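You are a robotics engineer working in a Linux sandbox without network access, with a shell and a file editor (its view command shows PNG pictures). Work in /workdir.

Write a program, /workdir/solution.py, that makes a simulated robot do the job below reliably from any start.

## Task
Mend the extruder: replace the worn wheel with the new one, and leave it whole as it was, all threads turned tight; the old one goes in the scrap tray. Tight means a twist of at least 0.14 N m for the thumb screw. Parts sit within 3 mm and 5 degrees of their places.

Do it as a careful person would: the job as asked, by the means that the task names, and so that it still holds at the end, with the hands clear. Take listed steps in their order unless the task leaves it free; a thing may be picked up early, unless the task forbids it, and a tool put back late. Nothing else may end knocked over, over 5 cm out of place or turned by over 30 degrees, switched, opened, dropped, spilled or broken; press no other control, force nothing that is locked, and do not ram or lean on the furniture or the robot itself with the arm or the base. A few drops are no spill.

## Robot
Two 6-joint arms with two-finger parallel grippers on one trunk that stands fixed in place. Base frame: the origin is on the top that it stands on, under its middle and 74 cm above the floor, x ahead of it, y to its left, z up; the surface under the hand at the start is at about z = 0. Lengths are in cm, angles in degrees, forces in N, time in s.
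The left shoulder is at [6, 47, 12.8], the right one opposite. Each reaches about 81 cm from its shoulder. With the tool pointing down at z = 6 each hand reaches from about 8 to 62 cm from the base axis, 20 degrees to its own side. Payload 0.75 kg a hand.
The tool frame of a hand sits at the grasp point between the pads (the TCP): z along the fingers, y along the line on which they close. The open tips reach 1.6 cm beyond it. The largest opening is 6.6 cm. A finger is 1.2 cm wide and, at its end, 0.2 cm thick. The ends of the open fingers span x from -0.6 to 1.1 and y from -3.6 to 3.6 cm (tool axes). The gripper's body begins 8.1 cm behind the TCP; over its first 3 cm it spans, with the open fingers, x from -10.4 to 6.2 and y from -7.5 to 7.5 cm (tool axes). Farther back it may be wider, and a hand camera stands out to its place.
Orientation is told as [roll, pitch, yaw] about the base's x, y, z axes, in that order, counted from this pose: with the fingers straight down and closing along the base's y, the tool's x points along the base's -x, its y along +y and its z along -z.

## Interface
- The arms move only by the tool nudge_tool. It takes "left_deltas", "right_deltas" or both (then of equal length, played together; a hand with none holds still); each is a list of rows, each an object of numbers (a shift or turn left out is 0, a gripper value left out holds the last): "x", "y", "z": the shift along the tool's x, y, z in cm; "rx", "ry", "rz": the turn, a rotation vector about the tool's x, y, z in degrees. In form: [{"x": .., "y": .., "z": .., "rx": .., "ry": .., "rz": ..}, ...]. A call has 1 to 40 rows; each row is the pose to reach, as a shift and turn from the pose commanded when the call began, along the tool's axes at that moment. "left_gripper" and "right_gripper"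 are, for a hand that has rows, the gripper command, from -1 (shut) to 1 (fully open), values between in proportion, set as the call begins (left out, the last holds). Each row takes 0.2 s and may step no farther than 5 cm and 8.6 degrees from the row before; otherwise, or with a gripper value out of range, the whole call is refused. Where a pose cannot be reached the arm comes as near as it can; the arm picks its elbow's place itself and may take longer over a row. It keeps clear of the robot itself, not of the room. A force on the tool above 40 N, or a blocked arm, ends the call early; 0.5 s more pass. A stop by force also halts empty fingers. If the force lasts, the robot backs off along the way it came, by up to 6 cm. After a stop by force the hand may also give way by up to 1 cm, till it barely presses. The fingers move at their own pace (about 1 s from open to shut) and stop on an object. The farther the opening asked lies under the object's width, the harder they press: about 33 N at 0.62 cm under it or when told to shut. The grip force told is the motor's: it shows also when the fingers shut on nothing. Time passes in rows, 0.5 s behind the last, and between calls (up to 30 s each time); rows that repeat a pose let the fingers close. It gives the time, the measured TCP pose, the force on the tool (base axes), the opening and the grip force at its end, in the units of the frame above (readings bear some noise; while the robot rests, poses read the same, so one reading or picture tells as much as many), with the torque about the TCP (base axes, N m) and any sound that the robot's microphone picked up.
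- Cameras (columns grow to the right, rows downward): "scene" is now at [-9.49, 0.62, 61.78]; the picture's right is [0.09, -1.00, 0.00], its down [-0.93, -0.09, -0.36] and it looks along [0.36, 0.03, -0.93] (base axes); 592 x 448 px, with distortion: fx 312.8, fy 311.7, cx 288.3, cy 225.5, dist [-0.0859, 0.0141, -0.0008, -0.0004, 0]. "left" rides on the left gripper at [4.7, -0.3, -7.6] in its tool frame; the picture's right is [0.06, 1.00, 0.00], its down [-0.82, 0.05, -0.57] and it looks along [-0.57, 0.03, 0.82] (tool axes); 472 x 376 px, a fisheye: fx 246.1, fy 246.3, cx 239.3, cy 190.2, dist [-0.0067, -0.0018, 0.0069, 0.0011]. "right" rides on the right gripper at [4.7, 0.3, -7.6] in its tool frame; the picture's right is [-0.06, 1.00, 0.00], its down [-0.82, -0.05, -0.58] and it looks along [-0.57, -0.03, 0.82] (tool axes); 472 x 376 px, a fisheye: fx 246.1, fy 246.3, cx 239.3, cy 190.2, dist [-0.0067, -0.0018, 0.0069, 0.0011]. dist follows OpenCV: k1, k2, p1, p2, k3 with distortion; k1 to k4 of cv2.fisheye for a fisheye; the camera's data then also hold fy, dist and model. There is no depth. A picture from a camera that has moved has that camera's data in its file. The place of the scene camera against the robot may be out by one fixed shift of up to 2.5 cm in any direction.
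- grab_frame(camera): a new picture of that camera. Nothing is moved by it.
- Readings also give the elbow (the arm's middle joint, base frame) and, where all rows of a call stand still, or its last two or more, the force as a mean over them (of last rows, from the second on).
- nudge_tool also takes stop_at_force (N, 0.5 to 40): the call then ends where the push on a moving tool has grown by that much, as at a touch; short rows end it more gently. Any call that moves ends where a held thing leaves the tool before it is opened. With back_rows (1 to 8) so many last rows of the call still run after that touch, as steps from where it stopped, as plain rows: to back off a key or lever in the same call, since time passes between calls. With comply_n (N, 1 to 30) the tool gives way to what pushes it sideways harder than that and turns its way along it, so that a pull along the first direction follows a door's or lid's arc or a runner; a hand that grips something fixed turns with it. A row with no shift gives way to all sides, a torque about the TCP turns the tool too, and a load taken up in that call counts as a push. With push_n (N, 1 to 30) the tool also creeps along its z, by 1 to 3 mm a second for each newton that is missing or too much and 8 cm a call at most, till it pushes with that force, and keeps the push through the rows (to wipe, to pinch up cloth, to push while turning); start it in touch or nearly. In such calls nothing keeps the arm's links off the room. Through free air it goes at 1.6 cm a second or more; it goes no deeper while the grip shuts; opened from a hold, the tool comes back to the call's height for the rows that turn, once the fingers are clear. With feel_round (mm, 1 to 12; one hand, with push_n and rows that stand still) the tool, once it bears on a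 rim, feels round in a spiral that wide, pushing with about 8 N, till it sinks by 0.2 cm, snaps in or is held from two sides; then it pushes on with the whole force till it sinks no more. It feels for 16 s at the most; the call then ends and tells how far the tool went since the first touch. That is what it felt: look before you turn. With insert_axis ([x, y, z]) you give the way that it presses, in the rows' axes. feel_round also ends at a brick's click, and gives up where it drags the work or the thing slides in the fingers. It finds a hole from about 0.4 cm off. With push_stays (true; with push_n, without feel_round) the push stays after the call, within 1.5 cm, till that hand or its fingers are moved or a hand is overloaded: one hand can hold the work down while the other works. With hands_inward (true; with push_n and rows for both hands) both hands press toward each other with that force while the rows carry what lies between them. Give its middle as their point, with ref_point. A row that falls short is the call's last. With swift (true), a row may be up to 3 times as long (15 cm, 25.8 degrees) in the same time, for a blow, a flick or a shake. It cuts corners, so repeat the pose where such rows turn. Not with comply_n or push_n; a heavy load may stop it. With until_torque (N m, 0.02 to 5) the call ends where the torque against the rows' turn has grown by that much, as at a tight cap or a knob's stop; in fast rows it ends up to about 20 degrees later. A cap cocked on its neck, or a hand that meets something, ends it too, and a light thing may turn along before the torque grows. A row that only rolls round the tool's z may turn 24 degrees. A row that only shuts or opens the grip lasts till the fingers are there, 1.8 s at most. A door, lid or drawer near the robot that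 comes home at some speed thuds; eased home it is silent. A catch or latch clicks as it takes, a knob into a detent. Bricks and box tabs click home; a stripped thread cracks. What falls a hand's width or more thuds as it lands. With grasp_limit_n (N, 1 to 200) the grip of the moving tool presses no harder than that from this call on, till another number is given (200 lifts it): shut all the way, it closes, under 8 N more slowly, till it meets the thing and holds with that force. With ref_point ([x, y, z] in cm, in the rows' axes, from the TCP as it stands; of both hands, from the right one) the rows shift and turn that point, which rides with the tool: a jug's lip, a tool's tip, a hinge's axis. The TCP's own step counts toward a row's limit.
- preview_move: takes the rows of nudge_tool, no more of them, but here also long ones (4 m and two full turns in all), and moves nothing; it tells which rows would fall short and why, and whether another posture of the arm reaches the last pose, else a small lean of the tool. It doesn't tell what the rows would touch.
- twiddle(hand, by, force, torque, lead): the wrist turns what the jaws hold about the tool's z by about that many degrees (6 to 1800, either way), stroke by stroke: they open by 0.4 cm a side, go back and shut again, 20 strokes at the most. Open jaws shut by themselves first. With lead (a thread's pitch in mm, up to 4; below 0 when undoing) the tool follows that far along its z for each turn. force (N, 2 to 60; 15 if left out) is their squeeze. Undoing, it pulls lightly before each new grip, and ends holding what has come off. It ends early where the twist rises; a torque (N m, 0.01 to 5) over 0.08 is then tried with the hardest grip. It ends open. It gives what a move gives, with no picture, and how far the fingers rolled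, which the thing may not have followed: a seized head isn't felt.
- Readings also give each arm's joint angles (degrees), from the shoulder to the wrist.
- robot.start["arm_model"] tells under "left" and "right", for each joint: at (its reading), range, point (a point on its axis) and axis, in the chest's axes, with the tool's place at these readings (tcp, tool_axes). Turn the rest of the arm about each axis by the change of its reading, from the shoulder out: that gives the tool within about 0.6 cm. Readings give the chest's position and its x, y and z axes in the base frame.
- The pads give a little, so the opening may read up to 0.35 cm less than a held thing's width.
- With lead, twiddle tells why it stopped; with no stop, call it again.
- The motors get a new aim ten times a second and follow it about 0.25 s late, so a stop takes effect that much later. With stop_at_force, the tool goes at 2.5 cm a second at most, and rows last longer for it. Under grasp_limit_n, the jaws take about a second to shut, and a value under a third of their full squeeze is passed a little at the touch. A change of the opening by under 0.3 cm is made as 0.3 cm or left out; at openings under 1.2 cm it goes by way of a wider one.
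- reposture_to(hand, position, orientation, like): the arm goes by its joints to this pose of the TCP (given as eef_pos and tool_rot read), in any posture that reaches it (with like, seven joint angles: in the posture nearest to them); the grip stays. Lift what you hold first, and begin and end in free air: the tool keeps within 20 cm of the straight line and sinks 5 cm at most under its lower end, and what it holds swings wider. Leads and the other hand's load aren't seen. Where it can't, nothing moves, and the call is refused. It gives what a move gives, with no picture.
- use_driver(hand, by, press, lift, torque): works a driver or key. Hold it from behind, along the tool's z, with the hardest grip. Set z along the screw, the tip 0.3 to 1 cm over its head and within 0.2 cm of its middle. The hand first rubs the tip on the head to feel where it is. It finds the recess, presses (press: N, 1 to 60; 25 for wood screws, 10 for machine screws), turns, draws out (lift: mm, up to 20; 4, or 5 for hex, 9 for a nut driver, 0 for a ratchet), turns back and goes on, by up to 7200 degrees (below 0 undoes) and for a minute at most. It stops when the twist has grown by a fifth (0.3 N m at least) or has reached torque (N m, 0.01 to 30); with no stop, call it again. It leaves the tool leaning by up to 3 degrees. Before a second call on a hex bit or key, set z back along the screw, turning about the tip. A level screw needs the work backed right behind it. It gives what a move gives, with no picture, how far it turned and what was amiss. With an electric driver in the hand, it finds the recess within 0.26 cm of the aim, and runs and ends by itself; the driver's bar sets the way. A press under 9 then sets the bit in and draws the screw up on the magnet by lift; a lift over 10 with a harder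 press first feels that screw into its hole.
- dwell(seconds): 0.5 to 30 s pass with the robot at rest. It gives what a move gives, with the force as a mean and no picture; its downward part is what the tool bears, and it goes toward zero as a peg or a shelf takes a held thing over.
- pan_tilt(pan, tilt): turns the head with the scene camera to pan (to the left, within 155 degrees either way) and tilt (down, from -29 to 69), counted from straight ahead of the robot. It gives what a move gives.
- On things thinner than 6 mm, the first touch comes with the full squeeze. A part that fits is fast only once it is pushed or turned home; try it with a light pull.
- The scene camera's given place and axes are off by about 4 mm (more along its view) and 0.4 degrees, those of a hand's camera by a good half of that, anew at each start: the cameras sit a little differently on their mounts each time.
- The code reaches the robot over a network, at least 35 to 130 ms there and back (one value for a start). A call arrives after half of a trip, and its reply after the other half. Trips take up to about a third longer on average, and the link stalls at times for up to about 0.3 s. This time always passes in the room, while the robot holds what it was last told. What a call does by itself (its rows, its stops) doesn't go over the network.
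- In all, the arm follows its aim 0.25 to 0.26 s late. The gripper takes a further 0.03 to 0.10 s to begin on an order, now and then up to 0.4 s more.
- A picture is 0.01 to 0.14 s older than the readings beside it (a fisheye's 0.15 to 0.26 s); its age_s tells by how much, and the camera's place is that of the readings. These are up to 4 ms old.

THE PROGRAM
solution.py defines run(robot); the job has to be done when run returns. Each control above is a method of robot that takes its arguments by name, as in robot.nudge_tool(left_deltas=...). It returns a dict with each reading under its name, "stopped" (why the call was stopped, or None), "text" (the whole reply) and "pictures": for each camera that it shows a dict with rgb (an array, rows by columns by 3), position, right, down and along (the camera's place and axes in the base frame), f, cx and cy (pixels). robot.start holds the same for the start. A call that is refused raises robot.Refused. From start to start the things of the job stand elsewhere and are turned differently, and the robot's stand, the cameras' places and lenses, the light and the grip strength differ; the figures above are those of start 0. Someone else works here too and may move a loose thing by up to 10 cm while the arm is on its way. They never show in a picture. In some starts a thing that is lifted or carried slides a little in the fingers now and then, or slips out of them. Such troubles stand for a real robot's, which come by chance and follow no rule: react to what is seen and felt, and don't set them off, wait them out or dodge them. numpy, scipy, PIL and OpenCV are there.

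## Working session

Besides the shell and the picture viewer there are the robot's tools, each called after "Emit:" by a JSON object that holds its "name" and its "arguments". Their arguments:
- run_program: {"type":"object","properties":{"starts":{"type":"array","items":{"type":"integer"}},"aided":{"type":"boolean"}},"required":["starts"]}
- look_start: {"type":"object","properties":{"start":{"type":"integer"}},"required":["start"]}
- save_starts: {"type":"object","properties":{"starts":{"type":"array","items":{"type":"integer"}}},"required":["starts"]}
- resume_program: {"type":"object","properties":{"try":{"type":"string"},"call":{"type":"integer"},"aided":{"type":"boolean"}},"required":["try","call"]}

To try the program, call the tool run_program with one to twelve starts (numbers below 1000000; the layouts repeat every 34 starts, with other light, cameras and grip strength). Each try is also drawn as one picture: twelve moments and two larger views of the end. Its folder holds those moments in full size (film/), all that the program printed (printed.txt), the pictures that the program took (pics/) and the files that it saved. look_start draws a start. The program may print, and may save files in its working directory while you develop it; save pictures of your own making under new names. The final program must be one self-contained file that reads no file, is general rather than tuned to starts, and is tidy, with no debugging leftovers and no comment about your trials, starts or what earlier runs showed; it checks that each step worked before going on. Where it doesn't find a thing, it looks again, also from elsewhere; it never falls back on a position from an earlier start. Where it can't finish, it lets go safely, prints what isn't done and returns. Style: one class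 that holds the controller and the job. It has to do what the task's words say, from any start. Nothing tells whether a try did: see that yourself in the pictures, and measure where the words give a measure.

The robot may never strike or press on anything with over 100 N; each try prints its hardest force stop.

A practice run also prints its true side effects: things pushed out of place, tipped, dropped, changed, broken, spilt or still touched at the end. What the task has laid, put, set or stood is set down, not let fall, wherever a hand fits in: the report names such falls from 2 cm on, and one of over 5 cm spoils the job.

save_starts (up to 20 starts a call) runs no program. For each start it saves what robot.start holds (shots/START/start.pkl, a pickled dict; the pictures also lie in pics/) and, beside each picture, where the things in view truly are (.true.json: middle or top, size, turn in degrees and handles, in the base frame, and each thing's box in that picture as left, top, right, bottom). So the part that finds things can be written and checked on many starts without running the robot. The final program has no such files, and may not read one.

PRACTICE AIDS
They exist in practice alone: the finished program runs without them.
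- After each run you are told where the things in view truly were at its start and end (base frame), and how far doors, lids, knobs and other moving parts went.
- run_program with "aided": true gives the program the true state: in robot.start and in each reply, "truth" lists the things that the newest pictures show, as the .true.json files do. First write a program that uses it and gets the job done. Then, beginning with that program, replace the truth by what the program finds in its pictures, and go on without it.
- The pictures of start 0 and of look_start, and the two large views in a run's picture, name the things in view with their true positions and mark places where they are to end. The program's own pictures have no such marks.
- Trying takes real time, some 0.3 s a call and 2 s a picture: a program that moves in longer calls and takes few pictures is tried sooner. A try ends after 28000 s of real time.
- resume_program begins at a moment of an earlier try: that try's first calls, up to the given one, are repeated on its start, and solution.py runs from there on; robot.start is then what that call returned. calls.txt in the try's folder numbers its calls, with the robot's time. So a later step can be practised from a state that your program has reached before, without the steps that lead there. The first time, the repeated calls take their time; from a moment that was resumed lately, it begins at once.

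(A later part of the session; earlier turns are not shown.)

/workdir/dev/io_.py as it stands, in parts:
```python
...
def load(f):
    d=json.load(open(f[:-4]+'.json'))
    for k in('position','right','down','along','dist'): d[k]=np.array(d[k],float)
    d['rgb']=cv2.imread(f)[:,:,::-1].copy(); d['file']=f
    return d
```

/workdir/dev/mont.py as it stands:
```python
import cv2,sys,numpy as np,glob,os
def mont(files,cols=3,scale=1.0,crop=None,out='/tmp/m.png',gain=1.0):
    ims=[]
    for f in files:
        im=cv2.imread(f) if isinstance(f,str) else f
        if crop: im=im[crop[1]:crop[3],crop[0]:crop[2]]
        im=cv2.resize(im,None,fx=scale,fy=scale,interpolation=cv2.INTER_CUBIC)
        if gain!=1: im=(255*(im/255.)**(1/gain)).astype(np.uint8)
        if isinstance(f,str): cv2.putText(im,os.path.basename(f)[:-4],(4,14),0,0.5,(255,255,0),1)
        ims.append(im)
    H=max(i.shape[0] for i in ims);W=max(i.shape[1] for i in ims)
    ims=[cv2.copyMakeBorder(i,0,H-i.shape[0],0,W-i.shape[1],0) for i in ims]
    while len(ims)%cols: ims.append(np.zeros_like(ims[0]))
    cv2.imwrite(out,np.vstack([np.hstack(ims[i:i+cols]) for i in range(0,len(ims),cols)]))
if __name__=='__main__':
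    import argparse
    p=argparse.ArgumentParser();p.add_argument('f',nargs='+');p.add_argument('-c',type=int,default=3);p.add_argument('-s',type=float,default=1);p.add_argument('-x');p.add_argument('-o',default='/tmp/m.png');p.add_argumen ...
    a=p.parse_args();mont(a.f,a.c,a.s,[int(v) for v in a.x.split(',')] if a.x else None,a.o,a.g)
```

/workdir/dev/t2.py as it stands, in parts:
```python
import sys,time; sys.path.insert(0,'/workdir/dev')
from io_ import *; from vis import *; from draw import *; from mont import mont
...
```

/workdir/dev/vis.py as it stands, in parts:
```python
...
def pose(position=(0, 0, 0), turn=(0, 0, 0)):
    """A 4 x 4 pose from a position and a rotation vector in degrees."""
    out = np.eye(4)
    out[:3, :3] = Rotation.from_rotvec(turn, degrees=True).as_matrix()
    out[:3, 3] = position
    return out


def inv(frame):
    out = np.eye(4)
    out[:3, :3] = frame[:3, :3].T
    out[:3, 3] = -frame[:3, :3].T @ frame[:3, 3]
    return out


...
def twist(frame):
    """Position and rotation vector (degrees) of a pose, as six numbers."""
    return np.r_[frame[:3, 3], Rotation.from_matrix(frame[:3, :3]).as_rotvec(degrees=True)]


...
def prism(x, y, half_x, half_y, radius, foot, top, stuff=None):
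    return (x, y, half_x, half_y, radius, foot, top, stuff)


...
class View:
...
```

View /tmp/m.png

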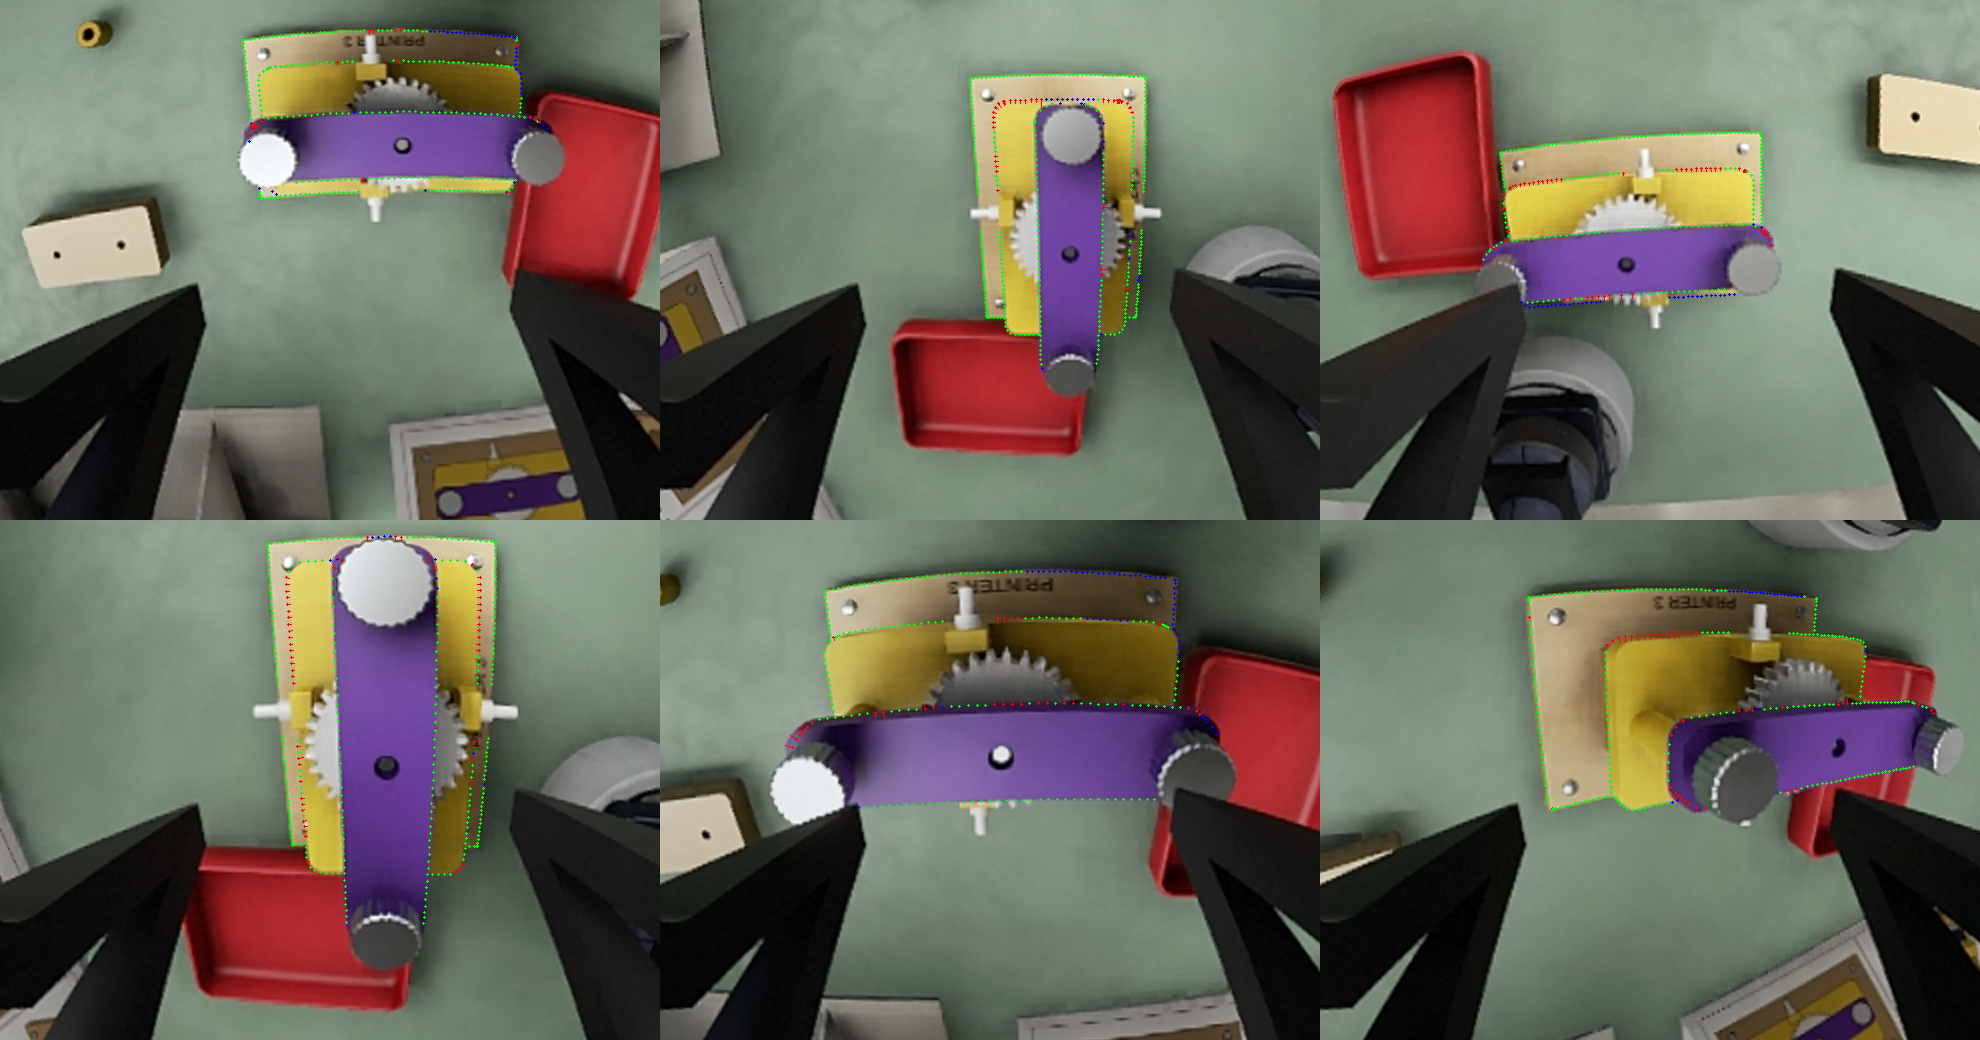

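```bash
cd /workdir; cat > dev/base.py <<'EOF'
import numpy as np, pickle, os
from vis import *
R0=np.diag([-1.,1,-1])
def rmat(rpy): return Rotation.from_euler('xyz',rpy,degrees=True).as_matrix()@R0
def P(p,rpy=(0,0,0)):
    T=np.eye(4);T[:3,:3]=rmat(rpy);T[:3,3]=p;return T
def rpy(T): return Rotation.from_matrix(T[:3,:3]@R0).as_euler('xyz',degrees=True)
np.set_printoptions(precision=2,suppress=True,linewidth=160)
class A:
    def __init__(s,robot,h='right'):
        s.r=robot; s.last=robot.start; s.h=h; s.log=[]
        s.cmd=s.read()
    def read(s): return P(s.last[s.h+'_eef_pos'],s.last[s.h+'_tool_rot'])
    def call(s,name,**k):
        o=getattr(s.r,name)(**k)
        if 't' in o: s.last=o
        s.log.append(dict(name=name,args=k,cmd=s.cmd.copy(),out={a:b for a,b in o.items() if a not in('pictures',)}))
        return o
    def rows(s,T,step=3.,rs=7.):
        d=twist(inv(s.cmd)@T)
        n=int(max(1,np.ceil(np.linalg.norm(d[:3])/step),np.ceil(np.linalg.norm(d[3:])/rs)))
        return [dict(zip(('x','y','z','rx','ry','rz'),map(float,d*(i+1)/n))) for i in range(n)]
    def go(s,T,hold=2,step=3.,rs=7.,**k):
        rows=s.rows(T,step,rs); rows+=[rows[-1]]*hold
        s.cmd=T.copy()
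        return s.call('nudge_tool',**{s.h+'_deltas':rows},**k)
    def repo(s,T):
        s.cmd=T.copy()
        return s.call('reposture_to',hand=s.h,position=list(map(float,T[:3,3])),orientation=list(map(float,rpy(T))))
    def pic(s,c=None):
        c=c or s.h
        o=s.call('grab_frame',camera=c); p=o['pictures'][c]
        s.log[-1]['pic']={a:b for a,b in p.items()}
        return View(p)
    def show(s,tag=''):
        o=s.last;h=s.h
        print(tag,'t',o['t'],o[h+'_eef_pos'],o[h+'_tool_rot'],'F',o.get(h+'_mean force',o[h+'_contact_force']),'T',o[h+'_torque'],'w',o[h+'_gripper_width'],o[h+'_grasp_force'],o['stopped'])
    def save(s): pickle.dump(s.log,open('log.pkl','wb'))
EOF
cat > solution.py <<'EOF'
import sys,time; sys.path.insert(0,'/workdir/dev')
from base import *
def run(robot):
    a=A(robot)
    a.go(P([25,-30,32]))
    o=a.repo(P([14,-12,26])); print(o['text'])
    c=np.array([12,-6,15.])
    a.go(P(c,[0,0,90])); a.pic()
    for ax in range(3):
        for k,d in enumerate(list(range(1,9))+list(range(7,-9,-1))+list(range(-7,1))):
            p=c.copy(); p[ax]+=d*0.15
            a.go(P(p,[0,0,90]),hold=1); a.show('%d %5.2f'%(ax,d*.15))
            if k in (7,15,23,31): a.pic()
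    a.call('dwell',seconds=5); a.show('dwell')
    a.save()
EOF
```

```text
(no output)
```

Emit:
{"name": "run_program", "arguments": {"starts": [1]}}

```text
start 1: the program ran to its end; ended at 110 s after 113 calls; force stops 0; side effects: none; picture: runs/005_start1/film.png
truly, at the start (base frame, cm): new wheel middle [5.5, -21.0, 0.8], turned 63.0 degrees; reduction gear middle [12.0, -6.0, 7.8], turned -90.0 degrees; extruder bridge middle [12.0, -6.0, 9.1], turned -90.0 degrees; thumb screw middle [12.0, -1.4, 9.6], turned -90.0 degrees; thumb screw middle [12.0, -10.6, 9.6], turned -90.0 degrees; scrap top [16.5, 5.8, 0.4], turned 177.0 degrees; leaflet middle [42.1, -32.0, 13.3], turned 90.0 degrees; screw block middle [18.0, -24.0, 0.9], turned -90.0 degrees; leaflet middle [41.5, 16.1, 13.3], turned -84.0 degrees
truly, at the end (base frame, cm): new wheel middle [5.5, -21.0, 0.8], turned 63.0 degrees; reduction gear middle [12.0, -6.0, 7.8], turned -90.0 degrees; extruder bridge middle [12.0, -6.0, 9.1], turned -90.0 degrees; thumb screw middle [12.0, -1.4, 9.6], turned -90.0 degrees; thumb screw middle [12.0, -10.6, 9.6], turned -90.0 degrees; scrap top [16.5, 5.8, 0.4], turned 177.0 degrees; scrap tray middle [16.5, 5.8, 1.3], turned 177.0 degrees; screw block middle [18.0, -24.0, 0.9], turned -90.0 degrees; leaflet middle [41.5, 16.1, 13.3], turned -84.0 degrees; leaflet middle [42.1, -32.0, 13.3], turned 90.0 degrees
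.1, 0.9, 90.0] F [0.2, 2.2, 1.7] T [-0.12, 0.0, 0.0] w 6.61 0.1 None
2  0.60 t 84.5 [12.0, -6.03, 15.24] [0.1, 0.8, 90.0] F [0.2, 0.4, 1.5] T [-0.11, 0.02, 0.0] w 6.61 0.0 None
2  0.45 t 85.5 [11.98, -6.11, 15.04] [0.2, 0.9, 90.0] F [0.4, 2.3, 2.4] T [-0.11, 0.01, -0.02] w 6.61 0.1 None
2  0.30 t 86.5 [12.0, -6.09, 14.96] [0.1, 0.8, 90.0] F [-0.5, 1.1, 0.7] T [-0.14, 0.01, 0.0] w 6.61 0.1 None
2  0.15 t 87.5 [12.0, -6.0, 14.92] [0.1, 0.6, 90.0] F [0.1, 0.8, 1.0] T [-0.1, -0.01, 0.02] w 6.61 0.1 None
2  0.00 t 88.5 [11.98, -6.07, 14.72] [0.1, 0.6, 90.0] F [0.9, 0.0, 1.5] T [-0.07, 0.01, -0.02] w 6.61 0.0 None
2 -0.15 t 89.6 [11.98, -6.05, 14.69] [0.1, 0.5, 90.0] F [0.6, 1.2, 1.7] T [-0.11, -0.01, 0.03] w 6.61 0.0 None
2 -0.30 t 90.6 [11.98, -6.11, 14.51] [0.1, 0.6, 90.0] F [1.1, 1.7, 2.2] T [-0.1, 0.01, 0.0] w 6.61 0.0 None
2 -0.45 t 91.6 [11.99, -6.05, 14.38] [0.1, 0.4, 90.0] F [-0.1, 0.7, 1.9] T [-0.11, 0.03, -0.03] w 6.61 0.0 None
2 -0.60 t 92.6 [12.0, -6.03, 14.28] [0.1, 0.4, 90.0] F [0.1, 0.3, 1.6] T [-0.08, 0.01, 0.02] w 6.61 0.0 None
2 -0.75 t 93.6 [12.0, -5.98, 14.03] [0.1, 0.4, 90.0] F [-0.7, 0.8, 1.7] T [-0.08, -0.01, 0.0] w 6.61 0.0 None
2 -0.90 t 94.6 [12.0, -5.97, 13.92] [0.1, 0.4, 90.0] F [0.5, 0.7, 1.7] T [-0.11, 0.03, -0.01] w 6.61 0.0 None
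2 -1.05 t 95.6 [12.0, -6.03, 13.72] [0.1, 0.5, 90.0] F [0.1, 0.3, 1.1] T [-0.1, 0.07, 0.0] w 6.61 0.2 None
2 -1.20 t 96.6 [12.0, -6.01, 13.69] [0.1, 0.4, 90.0] F [0.4, 0.3, 1.9] T [-0.11, 0.05, 0.0] w 6.61 0.0 None
2 -1.05 t 97.7 [11.99, -5.99, 13.65] [0.1, 0.5, 90.0] F [-0.1, -0.5, 0.8] T [-0.06, 0.01, 0.0] w 6.61 0.1 None
2 -0.90 t 98.7 [11.99, -6.0, 13.63] [0.1, 0.5, 90.0] F [0.3, 0.2, 1.0] T [0.05, -0.01, 0.0] w 6.61 0.0 None
2 -0.75 t 99.7 [11.96, -6.13, 13.64] [0.1, 0.8, 90.0] F [-1.5, -3.9, -0.9] T [0.13, -0.03, 0.0] w 6.61 0.0 None
2 -0.60 t 100.7 [11.95, -6.18, 13.65] [0.2, 1.0, 90.0] F [-0.9, -3.4, -0.6] T [0.08, 0.02, -0.03] w 6.61 0.1 None
2 -0.45 t 101.7 [11.97, -6.25, 13.72] [0.2, 1.2, 90.0] F [0.4, -2.9, -0.8] T [0.13, -0.05, 0.01] w 6.61 0.0 None
2 -0.30 t 102.7 [11.97, -6.22, 13.79] [0.2, 1.2, 90.0] F [0.3, -3.5, -0.7] T [0.07, -0.03, 0.01] w 6.61 0.1 None
2 -0.15 t 103.7 [11.98, -6.29, 13.84] [0.2, 1.4, 90.0] F [-0.1, -2.5, -1.8] T [0.1, -0.03, 0.0] w 6.61 0.2 None
2  0.00 t 104.8 [11.93, -6.28, 13.96] [0.2, 1.5, 90.0] F [-0.2, -2.2, -1.4] T [0.07, 0.0, 0.0] w 6.61 0.1 None
dwell t 110.4 [11.95, -6.17, 14.08] [0.2, 1.4, 90.0] F [-0.17, -2.11, -1.34] T [0.08, -0.05, 0.03] w 6.61 0.0 None
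```

```bash
cd /workdir; ls runs; d=$(ls -d runs/* | tail -1); grep -v '^left\|^chest\|^head' $d/printed.txt | cut -c1-125 | sed 's/ w 6.*//'
```

```text
003_start1
004_start1
005_start1
t: 3.5
right_eef_pos: [14.13, -12.38, 25.56]
right_tool_rot: [-0.8, 0.0, 0.0]
right_contact_force: [-0.8, -3.6, -1.7]
right_torque: [-0.15, 0.01, 0.0]
right_gripper_width: 6.61
right_grasp_force: 0.1
right_joint angles: [76.9, 0.0, 0.0, 84.7, -0.1, 96.1, 76.8]
right_elbow: [7.38, -41.2, 42.81]
0  0.15 t 8.2 [12.17, -6.1, 14.74] [0.1, 0.7, 89.9] F [-0.4, -2.3, -0.5] T [0.0, -0.05, -0.01]
0  0.30 t 9.2 [12.25, -6.12, 14.74] [0.1, 0.7, 90.0] F [-0.5, -0.1, 0.4] T [-0.08, 0.02, 0.01]
0  0.45 t 10.2 [12.36, -6.15, 14.73] [0.1, 0.7, 90.0] F [-0.4, 0.4, 2.2] T [-0.07, -0.02, 0.0]
0  0.60 t 11.2 [12.56, -6.17, 14.69] [0.1, 0.7, 90.0] F [-0.1, -0.8, -0.2] T [-0.09, -0.04, -0.01]
0  0.75 t 12.2 [12.79, -6.21, 14.71] [0.1, 0.7, 90.0] F [-0.5, -1.8, -0.3] T [-0.09, 0.0, -0.01]
0  0.90 t 13.2 [12.84, -6.21, 14.67] [0.1, 0.7, 90.0] F [-0.3, -2.5, 0.6] T [-0.04, -0.01, 0.02]
0  1.05 t 14.2 [12.96, -6.21, 14.67] [0.1, 0.7, 90.0] F [-0.8, -2.6, 0.4] T [-0.1, -0.01, 0.01]
0  1.20 t 15.2 [13.13, -6.23, 14.61] [0.1, 0.8, 90.0] F [-0.7, -2.1, 0.9] T [-0.11, 0.01, 0.0]
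0  1.05 t 16.3 [13.13, -6.22, 14.61] [0.1, 0.8, 90.0] F [-0.2, -1.4, 0.2] T [0.01, -0.02, 0.01]
0  0.90 t 17.3 [13.01, -6.17, 14.58] [0.1, 0.7, 90.0] F [0.8, -0.1, 1.3] T [-0.06, 0.01, 0.02]
0  0.75 t 18.3 [12.91, -6.15, 14.6] [0.1, 0.7, 90.0] F [-0.2, -0.3, 1.9] T [-0.1, 0.01, 0.03]
0  0.60 t 19.4 [12.7, -6.13, 14.59] [0.1, 0.7, 90.0] F [-0.1, -1.7, 0.0] T [-0.02, 0.01, 0.07]
0  0.45 t 20.4 [12.56, -6.13, 14.56] [0.1, 0.7, 90.0] F [1.2, 0.9, 1.2] T [-0.05, 0.0, 0.02]
0  0.30 t 21.4 [12.37, -6.1, 14.54] [0.1, 0.8, 90.0] F [0.3, 0.7, 1.9] T [-0.1, -0.02, 0.01]
0  0.15 t 22.4 [12.26, -6.09, 14.52] [0.1, 0.8, 90.0] F [0.1, 0.3, 0.9] T [0.02, -0.03, 0.02]
0  0.00 t 23.4 [12.1, -6.08, 14.51] [0.1, 0.8, 90.0] F [0.3, 0.4, 1.7] T [-0.05, -0.03, -0.02]
0 -0.15 t 24.5 [11.98, -6.07, 14.51] [0.1, 0.8, 90.0] F [0.3, 0.5, 1.3] T [-0.05, -0.02, 0.02]
0 -0.30 t 25.5 [11.8, -6.12, 14.4] [0.1, 1.0, 90.0] F [-0.5, 0.2, 1.4] T [-0.07, 0.0, 0.01]
0 -0.45 t 26.5 [11.7, -6.13, 14.39] [0.1, 1.1, 90.0] F [0.2, 1.4, 0.2] T [-0.01, -0.02, 0.02]
0 -0.60 t 27.5 [11.53, -6.1, 14.37] [0.1, 1.1, 90.0] F [0.3, 1.8, 1.5] T [-0.1, -0.01, -0.01]
0 -0.75 t 28.5 [11.39, -6.08, 14.35] [0.1, 1.1, 90.0] F [0.2, 1.3, 1.6] T [-0.13, -0.03, 0.02]
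0 -0.90 t 29.5 [11.18, -6.08, 14.31] [0.1, 1.1, 90.0] F [0.0, 1.3, 1.9] T [-0.12, 0.0, 0.01]
0 -1.05 t 30.5 [11.1, -6.09, 14.29] [0.1, 1.1, 90.0] F [-0.4, 2.5, 1.4] T [-0.1, -0.01, 0.02]
0 -1.20 t 31.5 [10.89, -6.05, 14.3] [0.1, 1.1, 90.0] F [0.0, 2.0, 0.9] T [0.02, -0.03, -0.03]
0 -1.05 t 32.6 [10.89, -6.08, 14.27] [0.1, 1.2, 90.0] F [-0.1, 2.0, 0.8] T [-0.07, -0.02, -0.1]
0 -0.90 t 33.6 [11.05, -6.12, 14.22] [0.1, 1.2, 90.0] F [0.2, 0.1, 0.7] T [-0.12, 0.0, -0.02]
0 -0.75 t 34.6 [11.24, -6.16, 14.24] [0.2, 1.2, 90.0] F [-0.8, 0.1, 0.4] T [-0.07, -0.02, -0.03]
0 -0.60 t 35.6 [11.33, -6.15, 14.24] [0.2, 1.2, 90.0] F [-1.0, -1.5, 0.6] T [0.08, -0.05, -0.03]
0 -0.45 t 36.6 [11.45, -6.17, 14.24] [0.2, 1.2, 90.0] F [0.0, -0.4, -0.5] T [0.02, 0.0, -0.01]
0 -0.30 t 37.6 [11.61, -6.19, 14.24] [0.2, 1.2, 90.0] F [-0.4, -1.7, -0.2] T [0.0, 0.01, -0.02]
0 -0.15 t 38.6 [11.73, -6.15, 14.32] [0.2, 1.1, 90.0] F [0.0, -4.1, -0.7] T [0.12, -0.02, -0.02]
0  0.00 t 39.6 [11.8, -6.16, 14.31] [0.2, 1.1, 90.0] F [-1.2, -2.4, -0.7] T [0.03, -0.01, 0.02]
1  0.15 t 40.7 [11.85, -6.12, 14.36] [0.1, 1.0, 90.0] F [-0.4, -4.5, -0.7] T [0.05, -0.04, -0.01]
1  0.30 t 41.8 [11.89, -5.97, 14.5] [0.1, 0.7, 90.0] F [-1.2, -3.9, -1.6] T [0.12, -0.02, 0.0]
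1  0.45 t 42.8 [11.89, -5.8, 14.47] [0.1, 0.8, 90.0] F [-0.1, -4.7, -1.6] T [0.13, -0.01, 0.0]
1  0.60 t 43.8 [11.91, -5.7, 14.35] [0.1, 0.9, 90.0] F [-0.5, -4.0, -1.6] T [0.02, -0.01, 0.03]
1  0.75 t 44.8 [11.91, -5.51, 14.45] [0.1, 0.8, 90.0] F [-0.9, -4.7, -1.0] T [0.11, -0.01, 0.01]
1  0.90 t 45.8 [11.98, -5.36, 14.43] [0.1, 0.7, 90.0] F [-1.0, -4.2, -1.6] T [0.13, -0.01, 0.01]
1  1.05 t 46.8 [11.99, -5.22, 14.44] [0.1, 0.7, 90.0] F [-0.5, -5.3, -0.9] T [0.1, 0.01, -0.02]
1  1.20 t 47.8 [12.01, -5.09, 14.55] [0.1, 0.8, 90.0] F [0.0, -4.2, -1.7] T [0.09, 0.0, -0.01]
1  1.05 t 48.9 [12.01, -5.08, 14.55] [0.1, 0.8, 90.0] F [-0.6, 0.0, 1.1] T [0.0, 0.02, -0.03]
1  0.90 t 49.9 [12.01, -5.1, 14.53] [0.1, 0.8, 90.0] F [-0.8, 1.6, 1.8] T [-0.04, 0.03, -0.01]
1  0.75 t 50.9 [11.97, -5.31, 14.26] [0.2, 1.3, 90.0] F [0.4, 2.9, 1.5] T [-0.09, -0.01, 0.02]
1  0.60 t 51.9 [11.99, -5.34, 14.24] [0.2, 1.4, 90.0] F [-0.3, 3.1, 0.5] T [-0.1, 0.01, -0.02]
1  0.45 t 52.9 [11.93, -5.52, 13.91] [0.3, 1.7, 90.0] F [0.5, 3.4, 0.9] T [-0.12, 0.0, 0.01]
1  0.30 t 53.9 [11.93, -5.68, 13.73] [0.3, 2.0, 90.0] F [0.6, 3.6, 0.9] T [-0.11, 0.04, -0.02]
1  0.15 t 54.9 [11.91, -5.73, 13.61] [0.3, 2.0, 90.0] F [-0.3, 4.2, 0.9] T [-0.14, 0.02, -0.04]
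1  0.00 t 55.9 [11.9, -5.88, 13.44] [0.3, 2.3, 90.0] F [0.6, 4.7, 1.1] T [-0.14, 0.04, -0.01]
1 -0.15 t 57.0 [11.9, -6.05, 13.44] [0.4, 2.4, 90.0] F [1.4, 6.1, 0.4] T [-0.11, -0.01, -0.04]
1 -0.30 t 58.0 [11.89, -6.22, 13.45] [0.4, 2.4, 90.0] F [0.6, 5.8, 0.3] T [-0.12, 0.01, -0.03]
1 -0.45 t 59.0 [11.87, -6.42, 13.39] [0.4, 2.4, 90.0] F [0.2, 5.9, -0.5] T [-0.09, -0.02, 0.03]
1 -0.60 t 60.0 [11.87, -6.58, 13.4] [0.4, 2.4, 90.0] F [0.3, 6.0, -0.2] T [-0.1, 0.02, -0.01]
1 -0.75 t 61.0 [11.84, -6.72, 13.47] [0.4, 2.4, 90.0] F [0.5, 5.5, 0.4] T [-0.11, -0.02, 0.0]
1 -0.90 t 62.0 [11.82, -6.89, 13.43] [0.4, 2.4, 90.0] F [0.0, 5.7, 0.0] T [-0.08, 0.0, -0.03]
1 -1.05 t 63.0 [11.94, -7.08, 13.48] [0.4, 2.4, 90.0] F [0.0, 6.2, 0.0] T [-0.12, 0.03, 0.02]
1 -1.20 t 64.0 [11.91, -7.26, 13.45] [0.4, 2.4, 90.0] F [0.8, 4.4, -0.1] T [-0.12, 0.0, -0.01]
1 -1.05 t 65.2 [11.91, -7.27, 13.46] [0.4, 2.4, 90.0] F [0.4, 1.7, -0.8] T [-0.08, -0.02, 0.01]
1 -0.90 t 66.2 [11.91, -7.21, 13.56] [0.3, 2.2, 90.0] F [0.2, 0.0, -1.6] T [0.06, -0.02, 0.01]
1 -0.75 t 67.2 [11.95, -7.06, 13.7] [0.3, 2.0, 90.0] F [-0.3, -0.8, -1.9] T [0.05, -0.04, 0.02]
1 -0.60 t 68.2 [12.0, -6.86, 13.97] [0.3, 1.6, 90.0] F [0.2, -1.9, -1.5] T [0.08, -0.01, 0.04]
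1 -0.45 t 69.2 [12.01, -6.68, 14.21] [0.2, 1.2, 90.0] F [1.1, -3.3, -1.6] T [0.1, -0.04, 0.0]
1 -0.30 t 70.2 [12.02, -6.58, 14.39] [0.2, 1.0, 90.0] F [-0.7, -3.4, -0.9] T [0.1, -0.04, 0.03]
1 -0.15 t 71.2 [12.03, -6.35, 14.51] [0.1, 0.8, 90.0] F [-0.6, -3.6, -0.4] T [0.08, -0.02, 0.05]
1  0.00 t 72.2 [12.03, -6.25, 14.52] [0.1, 0.8, 90.0] F [-0.8, -4.0, -1.4] T [0.13, -0.05, 0.02]
2  0.15 t 73.3 [12.07, -6.21, 14.69] [0.1, 0.8, 90.0] F [0.0, -4.7, -1.5] T [0.1, -0.04, -0.02]
2  0.30 t 74.3 [12.06, -6.22, 14.71] [0.1, 0.8, 90.0] F [-0.9, -3.6, -1.1] T [0.14, -0.03, 0.03]
2  0.45 t 75.3 [12.01, -6.2, 14.87] [0.2, 0.9, 90.0] F [-0.6, -4.2, -1.9] T [0.1, -0.02, 0.01]
2  0.60 t 76.3 [12.0, -6.22, 14.88] [0.2, 1.0, 90.0] F [-0.2, -2.6, -1.5] T [0.14, -0.03, -0.03]
2  0.75 t 77.3 [11.98, -6.25, 15.05] [0.2, 1.1, 90.0] F [0.7, -3.6, -1.5] T [0.08, -0.02, -0.01]
2  0.90 t 78.3 [11.97, -6.29, 15.07] [0.2, 1.3, 90.0] F [-1.2, -3.3, -1.6] T [0.12, -0.01, 0.05]
2  1.05 t 79.3 [11.96, -6.25, 15.2] [0.2, 1.3, 90.0] F [-0.4, -3.7, -1.6] T [0.1, -0.03, 0.0]
2  1.20 t 80.3 [11.98, -6.2, 15.37] [0.2, 1.2, 90.0] F [-0.4, -2.5, -2.2] T [0.1, -0.02, 0.01]
2  1.05 t 81.4 [11.98, -6.18, 15.38] [0.2, 1.2, 90.0] F [0.0, -0.8, 0.4] T [-0.06, 0.01, -0.01]
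2  0.90 t 82.4 [11.99, -6.07, 15.35] [0.2, 1.0, 90.0] F [1.1, 0.8, 1.4] T [-0.14, -0.02, 0.01]
2  0.75 t 83.5 [12.0, -6.04, 15.3] [0.1, 0.9, 90.0] F [0.2, 2.2, 1.7] T [-0.12, 0.0, 0.0]
2  0.60 t 84.5 [12.0, -6.03, 15.24] [0.1, 0.8, 90.0] F [0.2, 0.4, 1.5] T [-0.11, 0.02, 0.0]
2  0.45 t 85.5 [11.98, -6.11, 15.04] [0.2, 0.9, 90.0] F [0.4, 2.3, 2.4] T [-0.11, 0.01, -0.02]
2  0.30 t 86.5 [12.0, -6.09, 14.96] [0.1, 0.8, 90.0] F [-0.5, 1.1, 0.7] T [-0.14, 0.01, 0.0]
2  0.15 t 87.5 [12.0, -6.0, 14.92] [0.1, 0.6, 90.0] F [0.1, 0.8, 1.0] T [-0.1, -0.01, 0.02]
2  0.00 t 88.5 [11.98, -6.07, 14.72] [0.1, 0.6, 90.0] F [0.9, 0.0, 1.5] T [-0.07, 0.01, -0.02]
2 -0.15 t 89.6 [11.98, -6.05, 14.69] [0.1, 0.5, 90.0] F [0.6, 1.2, 1.7] T [-0.11, -0.01, 0.03]
2 -0.30 t 90.6 [11.98, -6.11, 14.51] [0.1, 0.6, 90.0] F [1.1, 1.7, 2.2] T [-0.1, 0.01, 0.0]
2 -0.45 t 91.6 [11.99, -6.05, 14.38] [0.1, 0.4, 90.0] F [-0.1, 0.7, 1.9] T [-0.11, 0.03, -0.03]
2 -0.60 t 92.6 [12.0, -6.03, 14.28] [0.1, 0.4, 90.0] F [0.1, 0.3, 1.6] T [-0.08, 0.01, 0.02]
2 -0.75 t 93.6 [12.0, -5.98, 14.03] [0.1, 0.4, 90.0] F [-0.7, 0.8, 1.7] T [-0.08, -0.01, 0.0]
2 -0.90 t 94.6 [12.0, -5.97, 13.92] [0.1, 0.4, 90.0] F [0.5, 0.7, 1.7] T [-0.11, 0.03, -0.01]
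2 -1.05 t 95.6 [12.0, -6.03, 13.72] [0.1, 0.5, 90.0] F [0.1, 0.3, 1.1] T [-0.1, 0.07, 0.0]
2 -1.20 t 96.6 [12.0, -6.01, 13.69] [0.1, 0.4, 90.0] F [0.4, 0.3, 1.9] T [-0.11, 0.05, 0.0]
2 -1.05 t 97.7 [11.99, -5.99, 13.65] [0.1, 0.5, 90.0] F [-0.1, -0.5, 0.8] T [-0.06, 0.01, 0.0]
2 -0.90 t 98.7 [11.99, -6.0, 13.63] [0.1, 0.5, 90.0] F [0.3, 0.2, 1.0] T [0.05, -0.01, 0.0]
2 -0.75 t 99.7 [11.96, -6.13, 13.64] [0.1, 0.8, 90.0] F [-1.5, -3.9, -0.9] T [0.13, -0.03, 0.0]
2 -0.60 t 100.7 [11.95, -6.18, 13.65] [0.2, 1.0, 90.0] F [-0.9, -3.4, -0.6] T [0.08, 0.02, -0.03]
2 -0.45 t 101.7 [11.97, -6.25, 13.72] [0.2, 1.2, 90.0] F [0.4, -2.9, -0.8] T [0.13, -0.05, 0.01]
2 -0.30 t 102.7 [11.97, -6.22, 13.79] [0.2, 1.2, 90.0] F [0.3, -3.5, -0.7] T [0.07, -0.03, 0.01]
2 -0.15 t 103.7 [11.98, -6.29, 13.84] [0.2, 1.4, 90.0] F [-0.1, -2.5, -1.8] T [0.1, -0.03, 0.0]
2  0.00 t 104.8 [11.93, -6.28, 13.96] [0.2, 1.5, 90.0] F [-0.2, -2.2, -1.4] T [0.07, 0.0, 0.0]
dwell t 110.4 [11.95, -6.17, 14.08] [0.2, 1.4, 90.0] F [-0.17, -2.11, -1.34] T [0.08, -0.05, 0.03]
```

```bash
cd /workdir; cat > dev/kin.py <<'EOF'
from base import *
class Kin:
    def __init__(s,start,h):
        m=start['arm_model'][h]; ok=[i for i in range(7) if any(m['axis'][i])]
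        s.ok=ok; s.at=np.array(m['at'])[ok]; s.pt=np.array(m['point'])[ok]+start['chest position']; s.ax=np.array(m['axis'])[ok]
        s.ax/=np.linalg.norm(s.ax,axis=1)[:,None]
        s.T=np.eye(4); s.T[:3,:3]=Rotation.from_matrix(np.array(m['tool_axes']).T).as_matrix(); s.T[:3,3]=np.array(m['tcp'])+start['chest position']
    def fk(s,q):
        T=np.eye(4)
        for p,a,d in zip(s.pt,s.ax,np.asarray(q)-s.at): T=T@pose(p,a*d)@pose(-p)
        return T@s.T
    def jac(s,q):
        T=s.fk(q);J=[]
        for e in np.eye(6):
            U=s.fk(q+e*1e-3); J.append(np.r_[U[:3,3]-T[:3,3],twist(U@inv(T))[3:]]*1e3)
        return np.array(J).T
    def ik(s,T,q):
        q=np.array(q,float)
        for _ in range(6):
            U=s.fk(q); q=q+np.linalg.solve(s.jac(q),np.r_[T[:3,3]-U[:3,3],twist(T@inv(U))[3:]])
        return q
EOF
cat > dev/plot.py <<'EOF'
import cv2,numpy as np
def plot(series,out='/tmp/m.png',W=1400,H=170):
    ims=[]
    for name,ys in series:
        ys=[np.asarray(y,float) for y in ys]; im=np.full((H,W,3),255,np.uint8)
        lo=min(y.min() for y in ys);hi=max(y.max() for y in ys)+1e-9
        for y,c in zip(ys,[(0,0,255),(255,0,0),(0,150,0),(0,0,0)]):
            p=np.c_[60+np.arange(len(y))*(W-70)/len(y),H-8-(y-lo)/(hi-lo)*(H-16)].astype(np.int32)
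            cv2.polylines(im,[p],False,c,1,cv2.LINE_AA)
            for q in p: cv2.circle(im,tuple(map(int,q)),2,c,-1)
        cv2.putText(im,'%.2f'%hi,(0,12),0,.4,0);cv2.putText(im,'%.2f'%lo,(0,H-4),0,.4,0);cv2.putText(im,name,(0,H//2),0,.45,0);im[-1]=0
        ims.append(im)
    cv2.imwrite(out,np.vstack(ims))
EOF
cat > dev/t3.py <<'EOF'
import sys; sys.path.insert(0,'/workdir/dev')
from kin import *; from plot import plot
K=Kin(pickle.load(open('/workdir/shots/1/start.pkl','rb')),'right')
L=[l for l in pickle.load(open('/workdir/runs/005_start1/log.pkl','rb')) if 't' in l['out']][2:]
qc=[];qm=[];tau=[]
for l in L:
    o=l['out'];q=np.array(o['right_joint angles'])[K.ok]
    m=K.ik(P(o['right_eef_pos'],o['right_tool_rot']),q); qm.append(m); qc.append(K.ik(l['cmd'],q))
    J=K.jac(m); tau.append(J[:3].T@o['right_contact_force']*57.3/100+J[3:].T@o['right_torque'])
print(m-q)
qc,qm,tau=map(np.array,(qc,qm,tau))
S=[]
for j in (0,1,2,4): S+= [('q%d'%j,[qc[:,j],qm[:,j]]),('e,-tau',[qc[:,j]-qm[:,j],-tau[:,j]])]
plot(S,H=140)
print(K.jac(m))
EOF
python3 dev/t3.py
```

```text
[ 0.    0.07 -0.12 -0.01  0.11  0.06]
[[-0.71  0.   -0.07 -0.34 -0.05  0.  ]
 [ 0.1   0.02 -0.46  0.05 -0.34  0.  ]
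 [ 0.   -0.72 -0.5  -0.    0.01 -0.  ]
 [ 0.   -0.99 -0.99  0.14 -0.99 -0.  ]
 [-0.    0.14  0.14  0.96  0.14 -0.03]
 [ 1.    0.    0.   -0.22 -0.   -1.  ]]
```

View /tmp/m.png

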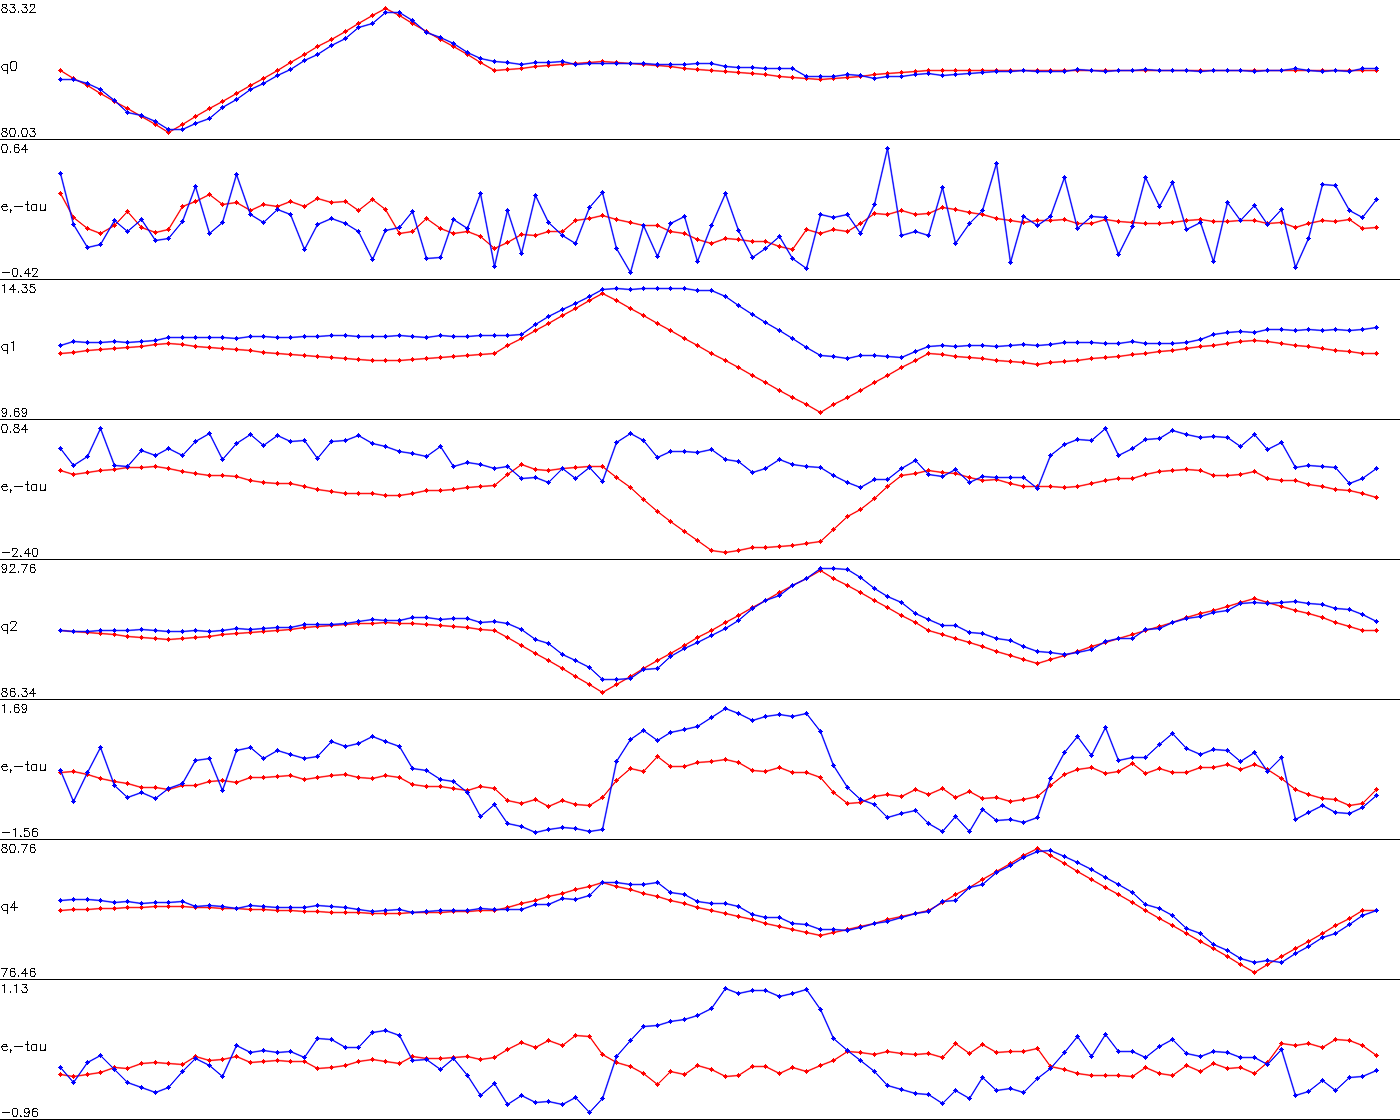

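```bash
cd /workdir; cat > dev/t4.py <<'EOF'
import sys; sys.path.insert(0,'/workdir/dev')
from kin import *
M=[prism(0,0,4.5,7,0.05,0,0.75,'wood'),prism(0,0,3.05,5.7,.6,4.6,5.4,'yellow'),prism(0,0,1.2,5.6,.8,8.7,9.5,'purple'),rod(0,0,2.4,7,7.6),rod(0,4.6,1,9.5,10.9),rod(0,-4.6,1,9.5,10.9),rod(0,4.6,.6,5.4,8.7),rod(0,-4.6,.6,5.4,8.7),prism(0,-.9,4,.6,0,5.4,6.8)]
L=pickle.load(open('/workdir/runs/005_start1/log.pkl','rb'))
for l in L:
    if 't' in l['out']: o=l['out']
    if 'pic' in l:
        v=View(l['pic']); tool=P(o['right_eef_pos'],o['right_tool_rot']); m=inv(tool)@v.read
        r=v.fit(M,inv(v.read)@pose((12,-6,0)),pose((0,0,9)),(1,1,1,4,4,4),reaches=(10,8,5,3,2,2),search=30)
        T=pose((12,-6,0))@inv(r['frame'])@inv(m)
        print(l['cmd'][:3,3],tool[:3,3],'err',T[:3,3]-tool[:3,3],twist(T@inv(tool))[3:],r['share'].round(2),twist(m))
EOF
python3 dev/t4.py
```

```text
[12. -6. 15.] [12.16 -6.13 14.8 ] err [ 0.66  0.42 -0.19] [-0.22 -3.72  0.93] 0.71 [  4.71   0.24  -7.57 -26.75 -28.51  90.13]
[13.2 -6.  15. ] [13.13 -6.23 14.61] err [ 0.69  0.51 -0.21] [-0.6  -3.68  0.95] 0.73 [  4.75   0.28  -7.58 -26.81 -28.51  90.19]
[12. -6. 15.] [12.1  -6.08 14.51] err [ 0.68  0.49 -0.2 ] [-0.43 -3.74  0.94] 0.69 [  4.73   0.26  -7.56 -26.79 -28.46  90.2 ]
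[10.8 -6.  15. ] [10.89 -6.05 14.3 ] err [ 0.66  0.48 -0.22] [-0.21 -3.71  1.03] 0.72 [  4.76   0.25  -7.58 -26.78 -28.47  90.18]
[12. -6. 15.] [11.8  -6.16 14.31] err [ 0.69  0.5  -0.21] [-0.5  -3.74  0.96] 0.68 [  4.71   0.29  -7.57 -26.76 -28.55  90.19]
[12.  -4.8 15. ] [12.01 -5.09 14.55] err [ 0.67  0.37 -0.21] [-0.13 -3.75  0.95] 0.66 [  4.73   0.3   -7.55 -26.78 -28.49  90.23]
[12. -6. 15.] [11.9  -5.88 13.44] err [ 0.66  0.44 -0.22] [-0.16 -3.76  1.09] 0.69 [  4.77   0.25  -7.57 -26.8  -28.44  90.23]
[12.  -7.2 15. ] [11.91 -7.26 13.45] err [ 0.68  0.62 -0.2 ] [-0.97 -3.72  1.13] 0.71 [  4.72   0.27  -7.59 -26.76 -28.52  90.19]
[12. -6. 15.] [12.03 -6.25 14.52] err [ 0.67  0.48 -0.23] [-0.34 -3.7   0.97] 0.71 [  4.75   0.24  -7.58 -26.81 -28.5   90.19]
[12.  -6.  16.2] [11.98 -6.2  15.37] err [ 0.66  0.44 -0.21] [-0.14 -3.74  0.9 ] 0.72 [  4.73   0.25  -7.58 -26.74 -28.45  90.2 ]
[12. -6. 15.] [11.98 -6.07 14.72] err [ 0.67  0.46 -0.21] [-0.25 -3.73  0.95] 0.69 [  4.73   0.25  -7.59 -26.79 -28.47  90.16]
[12.  -6.  13.8] [12.   -6.01 13.69] err [ 0.67  0.45 -0.23] [-0.29 -3.7   1.04] 0.7 [  4.71   0.28  -7.58 -26.76 -28.46  90.14]
[12. -6. 15.] [11.93 -6.28 13.96] err [ 0.67  0.46 -0.24] [-0.26 -3.72  1.04] 0.71 [  4.75   0.24  -7.58 -26.81 -28.43  90.18]
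```

```bash
cd /workdir; python3 dev/mont.py shots/4/pics/000_right.png shots/14/pics/000_right.png runs/004_start1/pics/024_right.png shots/19/pics/000_left.png -c 2 -s 3.2 -x 100,110,400,260 -g 2.2
```

```text
(no output)
```

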